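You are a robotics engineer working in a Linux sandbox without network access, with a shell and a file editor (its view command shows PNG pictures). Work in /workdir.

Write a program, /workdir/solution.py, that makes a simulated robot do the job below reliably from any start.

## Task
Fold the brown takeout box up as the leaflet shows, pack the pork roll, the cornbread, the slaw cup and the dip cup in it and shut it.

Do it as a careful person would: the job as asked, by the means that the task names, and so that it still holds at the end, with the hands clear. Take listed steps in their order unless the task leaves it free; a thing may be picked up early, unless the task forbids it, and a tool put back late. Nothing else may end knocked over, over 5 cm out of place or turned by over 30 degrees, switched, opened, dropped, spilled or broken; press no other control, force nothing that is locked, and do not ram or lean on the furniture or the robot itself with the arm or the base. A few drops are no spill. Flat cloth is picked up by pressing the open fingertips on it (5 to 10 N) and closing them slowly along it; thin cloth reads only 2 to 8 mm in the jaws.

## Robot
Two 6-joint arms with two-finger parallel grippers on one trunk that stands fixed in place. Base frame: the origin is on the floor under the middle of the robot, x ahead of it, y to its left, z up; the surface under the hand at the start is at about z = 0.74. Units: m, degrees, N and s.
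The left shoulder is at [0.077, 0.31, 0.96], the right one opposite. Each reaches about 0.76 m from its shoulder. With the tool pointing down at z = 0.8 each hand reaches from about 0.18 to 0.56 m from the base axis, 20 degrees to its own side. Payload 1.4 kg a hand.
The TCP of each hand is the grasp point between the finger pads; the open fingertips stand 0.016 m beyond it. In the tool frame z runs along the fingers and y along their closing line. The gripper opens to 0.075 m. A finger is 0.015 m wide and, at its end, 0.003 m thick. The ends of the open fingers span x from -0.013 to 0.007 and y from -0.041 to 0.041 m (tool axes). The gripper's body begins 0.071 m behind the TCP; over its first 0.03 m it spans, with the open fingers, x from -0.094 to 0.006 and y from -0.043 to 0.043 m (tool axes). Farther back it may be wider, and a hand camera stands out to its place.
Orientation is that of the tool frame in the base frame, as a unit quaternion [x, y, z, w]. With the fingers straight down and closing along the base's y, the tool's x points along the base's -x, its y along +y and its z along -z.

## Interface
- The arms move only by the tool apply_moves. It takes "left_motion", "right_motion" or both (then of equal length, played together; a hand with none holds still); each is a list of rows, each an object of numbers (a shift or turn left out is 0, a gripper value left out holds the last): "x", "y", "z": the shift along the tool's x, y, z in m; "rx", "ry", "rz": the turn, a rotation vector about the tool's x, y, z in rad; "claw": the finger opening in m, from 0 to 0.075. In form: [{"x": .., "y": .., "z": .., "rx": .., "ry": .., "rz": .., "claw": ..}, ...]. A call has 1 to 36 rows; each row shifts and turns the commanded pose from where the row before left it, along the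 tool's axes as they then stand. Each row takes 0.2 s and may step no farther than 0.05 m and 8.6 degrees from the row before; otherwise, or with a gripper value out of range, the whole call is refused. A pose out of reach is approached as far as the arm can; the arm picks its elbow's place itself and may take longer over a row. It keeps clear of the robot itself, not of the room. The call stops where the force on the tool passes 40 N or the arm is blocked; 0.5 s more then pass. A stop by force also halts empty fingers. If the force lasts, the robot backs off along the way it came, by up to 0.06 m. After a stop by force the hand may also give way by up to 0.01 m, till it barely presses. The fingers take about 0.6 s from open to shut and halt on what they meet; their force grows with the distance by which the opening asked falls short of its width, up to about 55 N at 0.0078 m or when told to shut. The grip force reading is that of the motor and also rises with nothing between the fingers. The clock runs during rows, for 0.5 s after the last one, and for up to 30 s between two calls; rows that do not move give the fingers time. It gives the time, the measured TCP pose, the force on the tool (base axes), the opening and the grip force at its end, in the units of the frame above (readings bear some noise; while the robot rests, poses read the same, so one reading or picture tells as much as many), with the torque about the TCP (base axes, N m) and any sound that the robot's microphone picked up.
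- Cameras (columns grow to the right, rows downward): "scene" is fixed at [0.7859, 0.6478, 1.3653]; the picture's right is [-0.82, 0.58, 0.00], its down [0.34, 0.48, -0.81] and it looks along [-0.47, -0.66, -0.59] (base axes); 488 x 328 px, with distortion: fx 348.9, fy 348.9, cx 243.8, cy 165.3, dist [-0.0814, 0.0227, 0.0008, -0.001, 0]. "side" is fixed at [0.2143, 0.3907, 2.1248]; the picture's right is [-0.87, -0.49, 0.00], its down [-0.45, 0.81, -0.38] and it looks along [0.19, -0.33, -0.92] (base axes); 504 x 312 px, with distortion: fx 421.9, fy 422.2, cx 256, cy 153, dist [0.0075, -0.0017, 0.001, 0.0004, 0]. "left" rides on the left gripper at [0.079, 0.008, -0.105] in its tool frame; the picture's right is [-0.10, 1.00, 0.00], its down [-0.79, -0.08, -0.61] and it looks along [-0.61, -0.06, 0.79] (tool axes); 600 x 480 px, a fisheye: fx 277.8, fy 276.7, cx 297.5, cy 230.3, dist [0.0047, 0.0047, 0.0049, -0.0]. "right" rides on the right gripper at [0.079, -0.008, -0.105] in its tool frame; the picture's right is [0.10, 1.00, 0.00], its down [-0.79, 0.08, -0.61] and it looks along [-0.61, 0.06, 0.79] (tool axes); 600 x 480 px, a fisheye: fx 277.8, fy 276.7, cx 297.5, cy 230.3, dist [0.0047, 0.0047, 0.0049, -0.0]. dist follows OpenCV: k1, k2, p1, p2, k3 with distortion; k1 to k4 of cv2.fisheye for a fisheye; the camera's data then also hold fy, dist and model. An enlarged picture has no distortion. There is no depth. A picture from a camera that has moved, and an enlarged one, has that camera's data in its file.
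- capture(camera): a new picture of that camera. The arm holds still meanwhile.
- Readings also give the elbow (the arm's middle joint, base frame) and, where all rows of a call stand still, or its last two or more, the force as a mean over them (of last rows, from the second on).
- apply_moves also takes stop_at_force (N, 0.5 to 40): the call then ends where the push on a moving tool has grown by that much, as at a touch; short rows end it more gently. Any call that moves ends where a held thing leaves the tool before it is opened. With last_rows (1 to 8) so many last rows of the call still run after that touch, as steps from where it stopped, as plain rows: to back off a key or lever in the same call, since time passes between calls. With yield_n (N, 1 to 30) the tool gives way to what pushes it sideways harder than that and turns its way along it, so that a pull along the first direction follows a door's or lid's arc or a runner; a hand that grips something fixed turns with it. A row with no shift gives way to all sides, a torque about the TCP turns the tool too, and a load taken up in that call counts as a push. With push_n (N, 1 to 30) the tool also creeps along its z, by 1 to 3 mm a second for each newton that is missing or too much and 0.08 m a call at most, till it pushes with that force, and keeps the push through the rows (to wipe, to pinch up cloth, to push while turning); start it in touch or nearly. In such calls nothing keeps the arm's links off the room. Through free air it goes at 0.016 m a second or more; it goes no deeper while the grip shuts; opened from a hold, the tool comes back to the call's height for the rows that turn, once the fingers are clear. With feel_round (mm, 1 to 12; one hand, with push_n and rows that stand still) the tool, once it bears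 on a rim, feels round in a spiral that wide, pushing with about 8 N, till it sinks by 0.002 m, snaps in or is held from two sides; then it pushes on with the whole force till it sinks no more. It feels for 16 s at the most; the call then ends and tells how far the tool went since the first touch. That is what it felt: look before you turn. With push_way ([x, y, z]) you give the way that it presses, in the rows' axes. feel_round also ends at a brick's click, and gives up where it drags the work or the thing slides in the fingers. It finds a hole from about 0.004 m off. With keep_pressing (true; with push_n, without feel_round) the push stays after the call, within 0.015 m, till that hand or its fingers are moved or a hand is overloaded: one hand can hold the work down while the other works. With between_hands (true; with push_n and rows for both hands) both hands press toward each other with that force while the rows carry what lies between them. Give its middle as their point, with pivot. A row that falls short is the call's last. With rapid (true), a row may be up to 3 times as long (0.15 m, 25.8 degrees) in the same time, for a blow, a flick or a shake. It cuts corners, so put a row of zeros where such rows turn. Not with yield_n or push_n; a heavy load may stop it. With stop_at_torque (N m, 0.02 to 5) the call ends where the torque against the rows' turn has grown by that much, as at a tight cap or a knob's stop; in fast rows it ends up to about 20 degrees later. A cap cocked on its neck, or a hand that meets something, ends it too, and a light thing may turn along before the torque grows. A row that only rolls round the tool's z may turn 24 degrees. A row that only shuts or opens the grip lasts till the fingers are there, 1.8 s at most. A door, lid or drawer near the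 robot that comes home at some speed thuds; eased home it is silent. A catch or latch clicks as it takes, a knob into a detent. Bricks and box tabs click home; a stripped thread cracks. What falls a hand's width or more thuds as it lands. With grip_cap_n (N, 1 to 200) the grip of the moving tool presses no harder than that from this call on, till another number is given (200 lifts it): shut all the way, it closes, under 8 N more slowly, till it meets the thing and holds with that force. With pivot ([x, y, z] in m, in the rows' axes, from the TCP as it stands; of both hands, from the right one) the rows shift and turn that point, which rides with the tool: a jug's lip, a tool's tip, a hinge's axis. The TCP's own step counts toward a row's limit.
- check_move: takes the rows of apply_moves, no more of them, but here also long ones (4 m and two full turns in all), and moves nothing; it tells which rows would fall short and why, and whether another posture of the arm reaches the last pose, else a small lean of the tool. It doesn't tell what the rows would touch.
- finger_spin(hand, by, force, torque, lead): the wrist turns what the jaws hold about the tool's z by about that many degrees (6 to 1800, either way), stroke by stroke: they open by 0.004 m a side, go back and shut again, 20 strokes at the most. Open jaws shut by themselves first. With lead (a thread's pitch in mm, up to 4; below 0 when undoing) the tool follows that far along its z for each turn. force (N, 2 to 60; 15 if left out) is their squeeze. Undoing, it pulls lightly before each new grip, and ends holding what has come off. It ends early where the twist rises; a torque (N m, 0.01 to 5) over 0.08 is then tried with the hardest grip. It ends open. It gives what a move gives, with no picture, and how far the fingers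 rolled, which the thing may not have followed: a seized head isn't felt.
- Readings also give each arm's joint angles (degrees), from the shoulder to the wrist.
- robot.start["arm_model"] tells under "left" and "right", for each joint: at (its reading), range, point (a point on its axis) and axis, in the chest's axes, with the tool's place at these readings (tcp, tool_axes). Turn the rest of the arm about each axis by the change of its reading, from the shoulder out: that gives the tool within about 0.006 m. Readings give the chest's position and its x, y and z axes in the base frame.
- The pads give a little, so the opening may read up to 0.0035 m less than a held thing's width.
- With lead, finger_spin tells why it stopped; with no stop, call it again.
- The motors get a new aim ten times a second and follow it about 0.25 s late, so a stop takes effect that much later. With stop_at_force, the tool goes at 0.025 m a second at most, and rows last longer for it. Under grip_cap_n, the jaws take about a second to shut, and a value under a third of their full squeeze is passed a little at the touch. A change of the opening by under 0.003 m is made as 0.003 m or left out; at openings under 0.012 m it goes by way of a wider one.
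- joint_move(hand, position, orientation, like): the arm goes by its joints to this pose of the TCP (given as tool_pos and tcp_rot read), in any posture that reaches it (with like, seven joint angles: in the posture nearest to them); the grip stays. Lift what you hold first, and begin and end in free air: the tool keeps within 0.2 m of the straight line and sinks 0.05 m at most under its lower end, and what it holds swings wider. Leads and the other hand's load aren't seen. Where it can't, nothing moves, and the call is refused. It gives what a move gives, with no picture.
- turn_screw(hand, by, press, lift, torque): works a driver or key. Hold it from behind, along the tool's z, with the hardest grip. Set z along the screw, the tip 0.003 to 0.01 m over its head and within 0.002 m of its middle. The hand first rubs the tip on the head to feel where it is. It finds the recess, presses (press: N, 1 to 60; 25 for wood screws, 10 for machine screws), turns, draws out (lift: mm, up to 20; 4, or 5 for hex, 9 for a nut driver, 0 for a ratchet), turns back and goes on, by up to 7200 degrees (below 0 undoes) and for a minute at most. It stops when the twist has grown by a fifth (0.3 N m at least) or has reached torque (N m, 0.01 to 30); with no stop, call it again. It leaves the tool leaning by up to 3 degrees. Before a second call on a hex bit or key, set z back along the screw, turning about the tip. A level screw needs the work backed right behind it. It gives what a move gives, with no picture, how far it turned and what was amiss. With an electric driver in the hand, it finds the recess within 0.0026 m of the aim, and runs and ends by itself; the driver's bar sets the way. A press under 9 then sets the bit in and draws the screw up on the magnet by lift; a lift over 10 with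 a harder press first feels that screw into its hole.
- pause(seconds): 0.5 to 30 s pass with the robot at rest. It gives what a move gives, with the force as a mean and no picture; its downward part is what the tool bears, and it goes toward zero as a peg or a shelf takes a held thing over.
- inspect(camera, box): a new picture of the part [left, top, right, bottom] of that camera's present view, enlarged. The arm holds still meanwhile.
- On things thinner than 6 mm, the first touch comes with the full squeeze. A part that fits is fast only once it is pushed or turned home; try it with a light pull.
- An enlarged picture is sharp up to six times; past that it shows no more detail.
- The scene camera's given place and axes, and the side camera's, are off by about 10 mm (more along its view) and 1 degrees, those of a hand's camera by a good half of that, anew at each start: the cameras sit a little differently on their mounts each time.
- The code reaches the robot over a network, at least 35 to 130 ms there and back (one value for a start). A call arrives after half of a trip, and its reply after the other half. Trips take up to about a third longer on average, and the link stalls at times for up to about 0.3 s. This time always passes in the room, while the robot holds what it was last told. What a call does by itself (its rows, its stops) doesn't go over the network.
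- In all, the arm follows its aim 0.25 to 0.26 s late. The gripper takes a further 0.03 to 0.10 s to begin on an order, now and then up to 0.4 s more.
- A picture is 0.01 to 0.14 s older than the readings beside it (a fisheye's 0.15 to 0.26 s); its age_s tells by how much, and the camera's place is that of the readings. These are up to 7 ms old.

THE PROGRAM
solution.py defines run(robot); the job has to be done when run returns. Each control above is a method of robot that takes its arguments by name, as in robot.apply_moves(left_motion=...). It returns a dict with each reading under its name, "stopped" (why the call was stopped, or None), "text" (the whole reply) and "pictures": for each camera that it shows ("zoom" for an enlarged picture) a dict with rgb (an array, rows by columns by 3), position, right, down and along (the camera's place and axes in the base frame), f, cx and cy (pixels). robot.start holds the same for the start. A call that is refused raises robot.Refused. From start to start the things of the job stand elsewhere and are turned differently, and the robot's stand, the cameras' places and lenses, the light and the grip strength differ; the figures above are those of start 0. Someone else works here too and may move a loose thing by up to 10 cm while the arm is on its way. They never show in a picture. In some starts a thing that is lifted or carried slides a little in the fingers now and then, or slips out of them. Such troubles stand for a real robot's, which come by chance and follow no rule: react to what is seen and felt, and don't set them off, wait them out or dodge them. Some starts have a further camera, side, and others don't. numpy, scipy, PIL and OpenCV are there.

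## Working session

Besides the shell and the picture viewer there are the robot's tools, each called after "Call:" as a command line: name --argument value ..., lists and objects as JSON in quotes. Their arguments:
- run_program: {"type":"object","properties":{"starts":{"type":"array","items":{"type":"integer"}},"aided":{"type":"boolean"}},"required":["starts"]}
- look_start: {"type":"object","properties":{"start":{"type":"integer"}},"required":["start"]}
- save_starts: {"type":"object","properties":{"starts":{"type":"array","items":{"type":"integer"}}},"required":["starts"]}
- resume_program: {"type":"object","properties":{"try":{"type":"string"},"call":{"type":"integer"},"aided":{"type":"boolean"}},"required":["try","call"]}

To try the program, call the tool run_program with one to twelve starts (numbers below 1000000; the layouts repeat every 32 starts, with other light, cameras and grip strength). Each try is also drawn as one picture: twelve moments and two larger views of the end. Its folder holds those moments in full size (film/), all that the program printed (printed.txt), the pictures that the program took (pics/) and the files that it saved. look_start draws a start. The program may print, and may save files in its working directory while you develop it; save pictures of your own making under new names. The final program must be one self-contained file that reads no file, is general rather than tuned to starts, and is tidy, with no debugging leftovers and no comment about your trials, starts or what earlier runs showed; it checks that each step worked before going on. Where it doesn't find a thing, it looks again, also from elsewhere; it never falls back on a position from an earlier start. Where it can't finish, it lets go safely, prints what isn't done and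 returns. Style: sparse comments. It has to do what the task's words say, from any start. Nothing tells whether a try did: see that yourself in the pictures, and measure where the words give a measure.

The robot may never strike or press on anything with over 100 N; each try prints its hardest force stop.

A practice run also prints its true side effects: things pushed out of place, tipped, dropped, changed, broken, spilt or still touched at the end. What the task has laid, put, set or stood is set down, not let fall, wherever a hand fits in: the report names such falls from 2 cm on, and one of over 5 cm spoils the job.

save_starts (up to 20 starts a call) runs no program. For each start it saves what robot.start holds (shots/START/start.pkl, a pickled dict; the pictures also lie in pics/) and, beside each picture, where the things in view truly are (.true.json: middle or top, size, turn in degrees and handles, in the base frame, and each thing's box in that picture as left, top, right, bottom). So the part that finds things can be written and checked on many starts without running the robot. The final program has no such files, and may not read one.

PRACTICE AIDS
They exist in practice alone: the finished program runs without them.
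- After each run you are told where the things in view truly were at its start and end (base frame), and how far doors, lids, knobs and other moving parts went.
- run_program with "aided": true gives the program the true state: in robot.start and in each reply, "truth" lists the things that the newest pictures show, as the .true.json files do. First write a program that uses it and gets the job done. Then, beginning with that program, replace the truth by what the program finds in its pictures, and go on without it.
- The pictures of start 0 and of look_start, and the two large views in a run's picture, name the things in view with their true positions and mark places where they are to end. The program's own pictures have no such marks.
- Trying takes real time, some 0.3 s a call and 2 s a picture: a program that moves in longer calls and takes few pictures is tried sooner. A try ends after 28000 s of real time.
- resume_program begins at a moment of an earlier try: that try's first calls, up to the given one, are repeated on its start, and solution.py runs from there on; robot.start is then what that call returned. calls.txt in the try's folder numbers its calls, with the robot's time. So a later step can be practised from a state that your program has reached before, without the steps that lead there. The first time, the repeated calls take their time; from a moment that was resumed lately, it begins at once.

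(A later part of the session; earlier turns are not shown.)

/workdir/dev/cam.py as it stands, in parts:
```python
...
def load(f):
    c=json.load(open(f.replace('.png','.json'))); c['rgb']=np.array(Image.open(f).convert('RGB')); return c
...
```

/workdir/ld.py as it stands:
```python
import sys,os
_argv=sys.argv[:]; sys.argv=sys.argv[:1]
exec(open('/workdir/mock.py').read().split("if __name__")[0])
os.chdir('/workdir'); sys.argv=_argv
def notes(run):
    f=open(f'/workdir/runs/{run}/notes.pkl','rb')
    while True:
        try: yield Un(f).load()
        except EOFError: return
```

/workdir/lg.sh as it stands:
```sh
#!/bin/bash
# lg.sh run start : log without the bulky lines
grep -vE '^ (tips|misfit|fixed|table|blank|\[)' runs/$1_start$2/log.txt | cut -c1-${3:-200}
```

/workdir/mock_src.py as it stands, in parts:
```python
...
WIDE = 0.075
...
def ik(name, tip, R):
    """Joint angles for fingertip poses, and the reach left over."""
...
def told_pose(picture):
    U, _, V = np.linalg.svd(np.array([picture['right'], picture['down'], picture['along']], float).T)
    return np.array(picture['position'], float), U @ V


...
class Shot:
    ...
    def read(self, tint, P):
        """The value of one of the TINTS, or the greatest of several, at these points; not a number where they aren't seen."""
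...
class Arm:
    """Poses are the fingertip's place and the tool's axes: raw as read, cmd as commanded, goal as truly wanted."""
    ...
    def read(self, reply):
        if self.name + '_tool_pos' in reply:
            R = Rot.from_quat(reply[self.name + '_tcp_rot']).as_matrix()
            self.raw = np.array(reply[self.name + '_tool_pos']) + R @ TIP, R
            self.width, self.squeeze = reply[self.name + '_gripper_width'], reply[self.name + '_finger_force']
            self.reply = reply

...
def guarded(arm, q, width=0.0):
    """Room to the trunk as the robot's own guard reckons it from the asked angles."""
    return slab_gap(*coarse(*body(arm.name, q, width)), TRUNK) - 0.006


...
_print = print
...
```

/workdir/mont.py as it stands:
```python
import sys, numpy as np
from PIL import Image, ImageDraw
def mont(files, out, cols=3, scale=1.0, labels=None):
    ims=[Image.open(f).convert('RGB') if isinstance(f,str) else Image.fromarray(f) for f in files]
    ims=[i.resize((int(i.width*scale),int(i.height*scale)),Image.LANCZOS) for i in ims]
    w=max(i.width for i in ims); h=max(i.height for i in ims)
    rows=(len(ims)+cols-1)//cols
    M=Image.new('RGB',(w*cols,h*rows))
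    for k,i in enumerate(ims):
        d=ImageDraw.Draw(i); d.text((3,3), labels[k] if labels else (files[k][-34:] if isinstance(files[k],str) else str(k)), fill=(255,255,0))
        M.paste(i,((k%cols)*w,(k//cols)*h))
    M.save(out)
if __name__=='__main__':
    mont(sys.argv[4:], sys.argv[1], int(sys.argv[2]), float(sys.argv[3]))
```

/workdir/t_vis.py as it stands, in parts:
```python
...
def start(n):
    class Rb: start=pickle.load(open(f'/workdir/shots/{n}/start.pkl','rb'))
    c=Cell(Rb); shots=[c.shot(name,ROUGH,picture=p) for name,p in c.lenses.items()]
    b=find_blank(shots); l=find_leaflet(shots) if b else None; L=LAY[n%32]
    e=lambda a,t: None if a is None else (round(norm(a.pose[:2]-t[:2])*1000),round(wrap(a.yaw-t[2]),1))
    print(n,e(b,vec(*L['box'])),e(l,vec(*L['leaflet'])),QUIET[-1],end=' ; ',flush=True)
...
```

```bash
cd /workdir; grep -n -A14 "^def rollover" src_092/e_plan.py src_095/e_plan.py src_096/e_plan.py | cut -c1-230; cat t_top.py | head -30
```

```text
src_095/e_plan.py:237:def rollover(box, along):
src_095/e_plan.py-238-    """One finger stands the front wall up and carries the inner wall over it, while the other comes down outside."""
src_095/e_plan.py-239-    front, top, inner = (box.angles[name] for name in CHAIN)
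src_095/e_plan.py-240-    stages = [((front + (90 - front) * share, top + 2 * k, inner + k), 0.015, k + 0.5 * (k > 0), 0, width, lead * (top + inner < 60))
src_095/e_plan.py-241-              for k, (share, width, lead) in enumerate(((0, 0, 30), (0.3, 0, 25), (0.65, 0.03, 15), (1, 0.05, 5)))]
src_095/e_plan.py-242-    stops = (18, -13, 45, 9), (21, -7, 42, 10), (23, 0, 38, 11), (27, 8, 38, 11), (30, 21, 37, 9), (28, 33, 34, 6)
src_095/e_plan.py-243-    stops = [stop for stop in stops[:-1] if np.degrees(np.arctan2(stop[0], -stop[1])) > top + inner + 8] + [stops[-1]]
src_095/e_plan.py-244-    return FrontSweep(box, along, stages, [Saddle(box, along, inside / 1000, below / 1000, width / 1000, load) for inside, below, width, load in stops])
src_095/e_plan.py-245-
src_095/e_plan.py-246-
src_095/e_plan.py-247-class Grip:
src_095/e_plan.py-248-    """One moment at which the fingers hold a panel by its faces and turn with it."""
src_095/e_plan.py-249-
src_095/e_plan.py-250-    def __init__(self, box, name, spot, start, swivel):
src_095/e_plan.py-251-        O, M = box.hinge(name)
--
src_096/e_plan.py:238:def rollover(box, along):
src_096/e_plan.py-239-    """One finger stands the front wall up and carries the inner wall over it, while the other comes down outside."""
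src_096/e_plan.py-240-    front, top, inner = (box.angles[name] for name in CHAIN)
src_096/e_plan.py-241-    stages = [((front + (90 - front) * share, top + 2 * k, inner + k), 0.015, k + 0.5 * (k > 0), 0, width, lead * (top + inner < 60))
src_096/e_plan.py-242-              for k, (share, width, lead) in enumerate(((0, 0, 30), (0.3, 0, 25), (0.65, 0.03, 15), (1, 0.05, 5)))]
src_096/e_plan.py-243-    stops = (18, -13, 45, 9), (21, -7, 42, 10), (23, 0, 38, 11), (27, 8, 38, 11), (30, 21, 37, 9), (28, 33, 34, 6)
src_096/e_plan.py-244-    stops = [stop for stop in stops[:-1] if np.degrees(np.arctan2(stop[0], -stop[1])) > top + inner + 8] + [stops[-1]]
src_096/e_plan.py-245-    return FrontSweep(box, along, stages, [Saddle(box, along, inside / 1000, below / 1000, width / 1000, load) for inside, below, width, load in stops])
src_096/e_plan.py-246-
src_096/e_plan.py-247-
src_096/e_plan.py-248-class Grip:
src_096/e_plan.py-249-    """One moment at which the fingers hold a panel by its faces and turn with it."""
src_096/e_plan.py-250-
src_096/e_plan.py-251-    def __init__(self, box, name, spot, start, swivel):
src_096/e_plan.py-252-        O, M = box.hinge(name)
exec(open('/workdir/ld.py').read())
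TAP=Tap(Mock(1))
for s,c in ((1,698),(13,695),(17,746),(19,661),(3,616),(7,558)):
    job=load_job(f'/workdir/runs/096_start{s}/ck_{c}.pkl'); box=job.box
    out=[s,{abbr(k):round(v) for k,v in box.angles.items() if v}]
    for wall in WALLS:
        boxes=[box.bent({wall:a}) for a in (box.angles[wall],90,95)]
        m,arm,o=plan_haul(job.arms,boxes,[n for n in WALLS+EARS if wall in lineage(n)],job.things())
        out.append((wall,round(float(m),2),o and o.sweep.touches[0].name))
    plans,_=job.pair_plans(box,'top')
    out.append([round(float(p.merit),2) for p in plans[:3]])
    _print(*out)
```

```bash
cd /workdir && grep -h "out of reach" runs/09[2-7]_*/log.txt | grep '!!' | sed -E 's/^ !! [0-9]+ apply_moves //' | cut -c1-230 | sed -E 's/approached as far as the arm can//' | head -30; grep -c "out of reach" runs/09[2-7]_*/log.txt | grep -v ":0"; ls runs/097_start24/film runs/097_start24/pics | head -50 | tr '\n' ' '; sed -n 1,163p src/a_core.py | grep -vE '^\s*$' | sed -n 55,125p
```

```text
right hand out of reach, : row 1 (row 1: the arm would meet the other arm; short by 0.011 m and 2.0 degrees)
right hand out of reach, : row 1 (row 1: the arm would meet the other arm; short by 0.006 m and 0.0 degrees)
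right hand out of reach, : row 5 (row 5: the arm would meet the other arm; short by 0.021 m and 0.0 degrees)
right hand out of reach, : row 1 (row 1: the arm would meet the other arm; short by 0.011 m and 2.0 degrees)
left hand out of reach, : row 7 (row 7: the arm would meet the robot's body; short by 0.012 m and 2.0 degrees)
left hand out of reach, : row 3 (row 3: the arm would meet the robot's body; short by 0.003 m and 1.0 degrees)
left hand out of reach, : row 5 (row 5: the arm would meet the robot's body; short by 0.004 m and 1.0 degrees)
right hand out of reach, : row 1 (row 1: the arm would meet the other arm; short by 0.02 m and 0.0 degrees)
right hand out of reach, : row 5 (row 5: the arm would meet the other arm; short by 0.023 m and 0.0 degrees)
left hand out of reach, : row 3 (row 3: the arm would meet the other arm; short by 0.006 m and 0.0 degrees)
left hand out of reach, : row 20 (row 20: the arm would meet the robot's body; short by 0.027 m and 7.0 degrees)
left hand out of reach, : row 1 (row 1: the arm can't take that pose from this posture; short by 0.0 m and 4.0 degrees)
runs/096_start12/log.txt:5
runs/096_start2/log.txt:7
runs/097_start2/log.txt:1
runs/097_start24/log.txt:2
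runs/097_start8/log.txt:1
runs/097_start24/film: 00_0s.png 01_5s.png 02_11s.png 03_21s.png 04_28s.png 05_34s.png 06_34s.png 07_40s.png 08_45s.png 09_52s.png 10_58s.png 11_58s.png  runs/097_start24/pics: 000_left.json 000_left.png 000_right.json 000_right.png 000_scene.json 000_scene.png 000_side.json 000_side.png 005_right.json 005_right.png 009_right.json 009_right.png 012_right.json 012_right.png 016_right.json 016_right.png 019_right.json 019_right.png 023_right.json 023_right.png 026_right.json 026_right.png 030_right.json 030_right.png 035_left.json 035_left.png 039_left.json 039_left.png 042_left.json 042_left.png 046_left.json 046_left.png def hor(az):
    return rz(az)[..., 0]
def lean(az, tilt):
    """Direction that is tilted from straight down toward the azimuth."""
    return (rz(az) @ ry(180 - np.asarray(tilt)))[..., 2]
def frame(z, x):
    """Tool axes from the fingers' direction and the camera's side."""
    z = unit(z)
    y = unit(np.cross(z, x))
    return np.stack([np.cross(y, z), y, z + 0 * y], -1)
def azimuth(v):
    return np.degrees(np.arctan2(v[..., 1], v[..., 0]))
def wrap(a):
    return (a + 180) % 360 - 180
def shoulder(name):
    return vec(0.06, 0.3 * SIDE[name], 0.96)
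def ik(name, tip, R):
    """Joint angles for fingertip poses, and the reach left over."""
    w = tip - R @ WRIST - shoulder(name)
    a = azimuth(w)
    L = rz(-a) @ R
    yaw = np.degrees(np.arcsin(np.clip(L[..., 1, 2], -1, 1)))
    pitch = np.degrees(np.arctan2(L[..., 0, 2], L[..., 2, 2])) % 360
    r = norm(w[..., :2]) - 0.02 - HAND * sind(pitch)
    h = w[..., 2] - HAND * cosd(pitch)
    d = np.hypot(r, h)
    el = np.arccos(np.clip((d * d - UPPER ** 2 - FORE ** 2) / (2 * UPPER * FORE), -1, 1))
    sh = np.degrees(np.arctan2(r, h) - np.arctan2(FORE * np.sin(el), UPPER + FORE * np.cos(el)))
    el = np.degrees(el) + 13.76
    roll = azimuth((rx(yaw) @ ry(-pitch) @ L)[..., 0])
    return np.stack([a, sh, el, pitch - sh - el, yaw, roll], -1), UPPER + FORE - d
def links(name, q):
    """Shoulder, elbow, wrist joints and fingertip, and the tool's axes."""
    a, sh, el, bend, yaw, roll = np.moveaxis(q, -1, 0)
    A = rz(a)
    pts = [shoulder(name) + A[..., 0] * 0.02]
    for length, angle in ((UPPER, sh), (FORE, sh + el - 13.76), (HAND, sh + el + bend)):
        pts.append(pts[-1] + (A @ ry(angle))[..., 2] * length)
    R = A @ ry(sh + el + bend) @ rx(-yaw) @ rz(roll)
    return pts + [pts[-1] + R @ WRIST], R
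def fk(name, q):
    pts, R = links(name, q)
    return pts[-1], R
def jacobian(name, q):
    """Fingertip shift and turn for each joint's turn."""
    pts, R = links(name, q)
    A = rz(q[..., 0])
    axes = [A[..., 2], A[..., 1], A[..., 1], A[..., 1], -(A @ ry(q[..., 1:4].sum(-1)))[..., 0], R[..., 2]]
    points = [shoulder(name), *pts[:4], pts[3]]
    return np.stack([np.concatenate([np.cross(a, pts[4] - p), a], -1) for a, p in zip(axes, points)], -1)
def loaded(name, q, force):
    """The angles that the soft joints must be asked for to push with this force."""
    return q + np.degrees(force @ jacobian(name, q)[..., :3, :] / GAINS)
def slack(q):
    return np.minimum(q - LIMITS[0], LIMITS[1] - q).min(-1)
```

```bash
cd /workdir && ./lg.sh 097 24 | head -5 | cut -c1-300; sed -n 30,39p runs/097_start24/calls.txt | tr '\n' ';'; python3 - <<'EOF'
exec(open('/workdir/ld.py').read())
import json
st=pickle.load(open('shots/24/start.pkl','rb'))
class Rb: start=st
a=Arm(Rb,'left')
for f in ('035','039','042','046'):
    j=json.load(open(f'runs/097_start24/pics/{f}_left.json'))
    p,R=told_pose(j); Rt=R@a.mount[1].T; tip=p-Rt@a.mount[0]
    q=ik('left',tip,Rt)[0]; _print(f,tip*1000,Rt[:,2],Rt[:,0],q,guarded(a,q,WIDE)*1000)
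EOF
python3 mont.py m.png 3 1 runs/097_start24/film/09_52s.png runs/097_start24/film/10_58s.png runs/097_start24/film/11_58s.png
```

```text
 !! 39 apply_moves left hand out of reach, approached as far as the arm can: row 20 (row 20: the arm would meet the robot's body; short by 0.027 m and 7.0 degrees)
PRINT Stopped: the left arm was held up (out of reach). Not done: near, far, far front ear, near front ear, far back ear, near back ear, inner, top, pack, far wing, near wing, flap, back, shut.
END call 39 t 57.9 cpu 5 mem 165 front=-0 top=-0 inner=-0 back=-0 lid=0 near=0 nbe=0 nfe=-0 far=0 fbe=0 ffe=-0 fw=0
30 44.9 s apply_moves;31 46.0 s pause;32 46.1 s capture;33 48.5 s apply_moves;34 49.6 s pause;35 49.7 s capture;36 52.0 s apply_moves;37 53.0 s pause;38 53.1 s capture;39 57.9 s apply_moves;035 [304.9 101.1 887.8] [-0.1 -0.7 -0.7] [-0.8  0.5 -0.3] [-16.8  15.6 114.5  45.1 -45.   16.4] 104.86426
039 [258.1 -38.2 897.6] [ 0.  -0.3 -1. ] [-0.1  1.  -0.3] [-59.4  22.7  91.8  51.6  -6.4  24.5] 50.229153
042 [319.3 101.4 894.9] [ 0.3 -0.6 -0.7] [ 0.7  0.6 -0.2] [-34.8 -20.2 152.4   6.  -18.4  93.2] 43.212597
046 [463.9 139.8 872.8] [-0.2 -0.7 -0.7] [ 0.2  0.7 -0.7] [ -8.9  41.8  73.4  71.4 -44.3  99.6] 153.08215
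```

View /workdir/m.png

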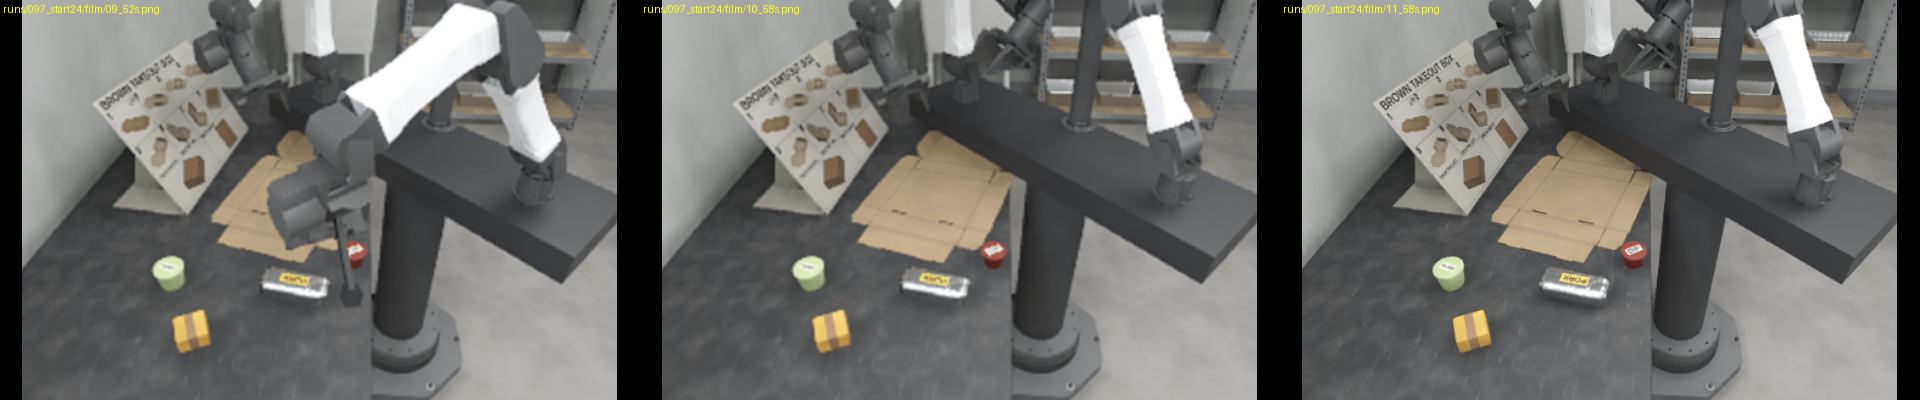

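```bash
cd /workdir && for s in 30 11 4; do echo "--- $s"; ./lg.sh 097 $s | grep -vE "fit|glance|FOOD|seen" | awk '/== top/{exit} {print}' | grep -B7 -E "passed its limit|blocked|is stuck" | grep -v "^PRINT.*held up" | cut -c1-150; done; echo --- 26; ./lg.sh 097 26 | awk '/== far /{p=1} /== far front/{exit} p' | grep -E "nip|LOOK|load|r5|r10|r16|Trouble|try" | cut -c1-140 | head -40
```

```text
--- 30
 72 press A (-11.7 1.3) B (65.0 -1.4) phi -2.0 w 74.8 sq 0.0 F 10 <473 -165 155> near=0
 73 close A (-9.0 0.6) B (54.9 -1.5) phi -1.9 w 61.9 sq 7.1 F 15 <470 -163 155> near=0
 74 load A (-9.7 0.4) B (53.0 -2.1) phi -2.3 w 60.7 sq 9.8 F 21 <470 -163 155> near=0
 75 r5 A (-10.4 0.2) B (51.9 4.9) phi 4.3 w 60.4 sq 8.7 F 23 <471 -164 155> near=8
 76 r10 A (-10.9 0.3) B (49.9 11.5) phi 10.4 w 59.8 sq 15.1 F 25 <471 -164 155> near=15
 77 r16 A (-11.7 0.4) B (47.3 17.3) phi 16.0 w 59.4 sq 11.8 F 22 <471 -164 155> near=22
 78 r22 A (-12.2 0.6) B (44.2 23.2) phi 21.9 w 58.8 sq 8.6 F 24 <471 -164 155> near=29
 !! 79 apply_moves stopped in row 2 (right hand): the force on the tool passed its limit at 40 N (the readings are from after the stop); the commanded
--- 11
 494 load A (-14.4 -1.4) B (50.5 -4.4) phi -2.7 w 62.9 sq 15.3 F 23 <365 -81 119> far=5
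 495 r5 A (-14.3 -1.2) B (50.0 3.5) phi 4.2 w 62.4 sq 13.1 F 23 <365 -81 119> far=13
 496 r10 A (-15.0 -1.2) B (48.3 9.6) phi 9.6 w 62.2 sq 10.6 F 21 <365 -80 119> far=20
 497 r16 A (-15.1 -1.1) B (42.1 14.8) phi 15.5 w 57.4 sq 11.7 F 20 <363 -76 119> far=22
 498 r22 A (-15.7 -1.8) B (39.3 19.3) phi 21.0 w 56.9 sq 8.0 F 24 <363 -76 119> far=28
 499 r28 A (-16.1 -1.7) B (36.1 24.6) phi 26.7 w 56.4 sq 5.6 F 24 <363 -76 119> far=34
 500 r34 A (-14.4 -1.6) B (32.0 28.5) phi 33.0 w 53.3 sq 6.4 F 23 <362 -75 119> far=40
 !! 501 apply_moves stopped in row 2 (right hand): the force on the tool passed its limit at 40 N (the readings are from after the stop); the commande
--
 try near front ear [450. -50. 135.1] cost 5.21 merit 0.82
 haul 1.00 right 1 [354.6 -67. 118. ] [450. -50. 135.1]
 wall near 2.4 20.2 <353 -70 118> near=87 nbe=-30 nfe=-30 far=82 ffe=91
 left [-0.5 -0.4 -0.3] <449 -52 135> near=87 nbe=-30 nfe=-30 far=82 ffe=91
 LOOK 603 True err [-0.3 0.3 -0.5] near=87/? nbe=-30/-30 nfe=-30/-30 far=82/82 fbe=-35/-35 ffe=91/? 
 pair 0.82 near front ear left z [-0.2 -0.2 -0.9] x [0.5 0.8 -0.3] pin [50. 50.] [0.4 -0.3 -0.9]
 pin right [-0.1 -1.4 -2.5]
 !! 613 apply_moves stopped in row 2 (left hand): the force on the tool passed its limit at 40 N (the readings are from after the stop); the commanded
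--- 4
 pair 0.81 near left z [-0.3 0. -0.9] x [-0.1 1. 0.1] pin [-40. -0.] [0.2 0. -1. ]
 pin right [2.1 -0.5 -2.9]
 113 near 9 err [-4 -3 2] pin [3 0] <407 -65 134> near=9 nfe=-0
 114 near 22 err [2 -2 -4] pin [3 0] <407 -65 134> near=14 nfe=-0
 115 near 35 err [5 -2 -4] pin [3 0] <407 -65 134> near=25 nfe=-0
 116 near 35 err [3 -3 -3] pin [3 0] <407 -65 134> near=26 nfe=-0
 117 near 35 err [3 -3 -2] pin [3 0] <407 -65 134> near=28 nfe=-0
 !! 118 apply_moves stopped in row 2 (left hand): the arm was blocked (hand on something outside); the commanded pose is now the measured one
--
 320 ffe -7 err [0 -2 1] pin [0 0] <380 -29 127> far=85 ffe=-9
 321 ffe 14 err [2 2 -2] pin [0 0] <380 -29 127> far=92 ffe=13
 322 ffe 35 err [-4 1 -1] pin [-1 0] <380 -29 127> far=95 ffe=24
 323 ffe 56 err [-15 -1 0] pin [0 0] <378 -29 126 t1> far=101 ffe=24
 324 ffe 77 err [-21 0 -1] pin [3 -1] <371 -25 124 t2> far=113 ffe=25
 325 ffe 98 err [-25 -11 9] pin [5 -1] <370 -24 124 t3> far=118 ffe=26
 326 ffe 119 err [-23 -34 17] pin [7 -1] <370 -22 124 t3> far=117 ffe=29
PRINT Trouble at the step "far front ear": the far front ear panel is stuck
--- 26
== far (try 1) call 161 t 220 cpu 34 [415.7 -202.9 -174.1]
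 try far [350. -230. -180.7] cost 6.17 merit 0.57
 try far [350. -270. -180.7] cost 6.23 merit 0.57
 try far [370. -270. -164.7] cost 6.27 merit 0.57
 try far [370. -230. -164.7] cost 6.43 merit 0.57
 try far [350. -190. -180.7] cost 6.60 merit 0.57
 try far [370. -310. -164.7] cost 6.67 merit 0.57
 try far [370. -210. -196.7] cost 6.77 merit 0.63
 LOOK 178 True err [0.4 0.5 -0. ] near=90/90 nbe=-31/-32 nfe=-32/-32 
 nip 0.63 far right top 40 [0. -0.3 -1. ] [0. -1. 0.3]
 186 load A (-12.1 -3.9) B (52.5 -6.6) phi -2.4 w 62.6 sq 8.6 F 15 <373 -204 164> far=0
 187 r5 A (-11.8 -3.7) B (52.4 2.4) phi 5.4 w 62.5 sq 7.5 F 16 <373 -204 164> far=10
 188 r10 A (-11.3 -3.2) B (40.9 6.6) phi 10.6 w 51.1 sq 0.0 F 15 <371 -203 164> far=1
 LOOK 193 True err [1. 1.2 -0. ] near=90/90 nbe=-31/? nfe=-32/-32 far=1/1 
 nip 0.63 far right top 40 [0. -0.3 -1. ] [0. -1. 0.3]
 201 load A (-10.0 -3.5) B (49.1 -6.1) phi -2.5 w 57.1 sq 8.1 F 15 <367 -202 164> far=1
 202 r5 A (-9.9 -3.2) B (48.7 2.5) phi 5.6 w 56.9 sq 7.1 F 16 <367 -202 164> far=10
 203 r10 A (-12.1 -3.0) B (40.7 6.9) phi 10.6 w 51.7 sq 0.1 F 13 <362 -200 164> far=1
 LOOK 208 True err [0.3 0.5 -0.6] near=90/89 nbe=-31/? nfe=-32/-32 far=1/1 
 nip 0.64 far right top 40 [0. -0.3 -1. ] [0. -1. 0.3]
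 217 load A (-13.1 -3.8) B (52.3 -6.5) phi -2.3 w 63.4 sq 7.9 F 15 <362 -201 164> far=1
 218 r5 A (-9.9 -3.1) B (50.7 2.1) phi 5.0 w 58.9 sq 9.7 F 14 <360 -200 165> far=9
 219 r10 A (-12.1 -3.1) B (45.8 7.4) phi 10.3 w 56.9 sq 8.9 F 14 <357 -200 165> far=14
 220 r16 A (-12.9 -3.1) B (34.2 10.3) phi 15.9 w 47.0 sq 0.0 F 15 <356 -199 165> far=2
 LOOK 225 True err [0.9 0.8 -0.1] near=90/89 nbe=-31/? nfe=-32/-32 far=2/2 
 nip 0.65 far right top 40 [0. -0.3 -1. ] [0. -1. 0.3]
 232 load A (-12.4 -3.7) B (51.2 -6.3) phi -2.3 w 61.6 sq 9.9 F 16 <355 -199 165> far=3
 233 r5 A (-11.6 -3.5) B (51.3 2.0) phi 5.0 w 61.2 sq 8.0 F 16 <355 -199 165> far=12
 234 r10 A (-13.2 -3.2) B (38.0 5.7) phi 9.8 w 50.0 sq 0.2 F 12 <354 -199 165> far=4
 LOOK 239 True err [0.7 0.5 -0. ] near=90/89 nbe=-31/? nfe=-32/-32 far=4/4 
PRINT Trouble at the step "far": the far panel stays flat
 LOOK 245 True err [0.3 0.6 -0. ] near=89/89 nbe=-31/-32 nfe=-32/-32 far=3/4 
== far (try 2) call 249 t 356 cpu 63 [348.5 -204.7 -195.5]
 try far [350. -230. -180.7] cost 6.36 merit 0.57
 try far [350. -270. -180.7] cost 6.43 merit 0.57
 try far [370. -270. -164.7] cost 6.47 merit 0.57
 try far [370. -230. -164.7] cost 6.62 merit 0.57
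 try far [350. -190. -180.7] cost 6.83 merit 0.57
 try far [370. -310. -164.7] cost 6.86 merit 0.57
 try far [370. -210. -195.5] cost 6.97 merit 0.60
```

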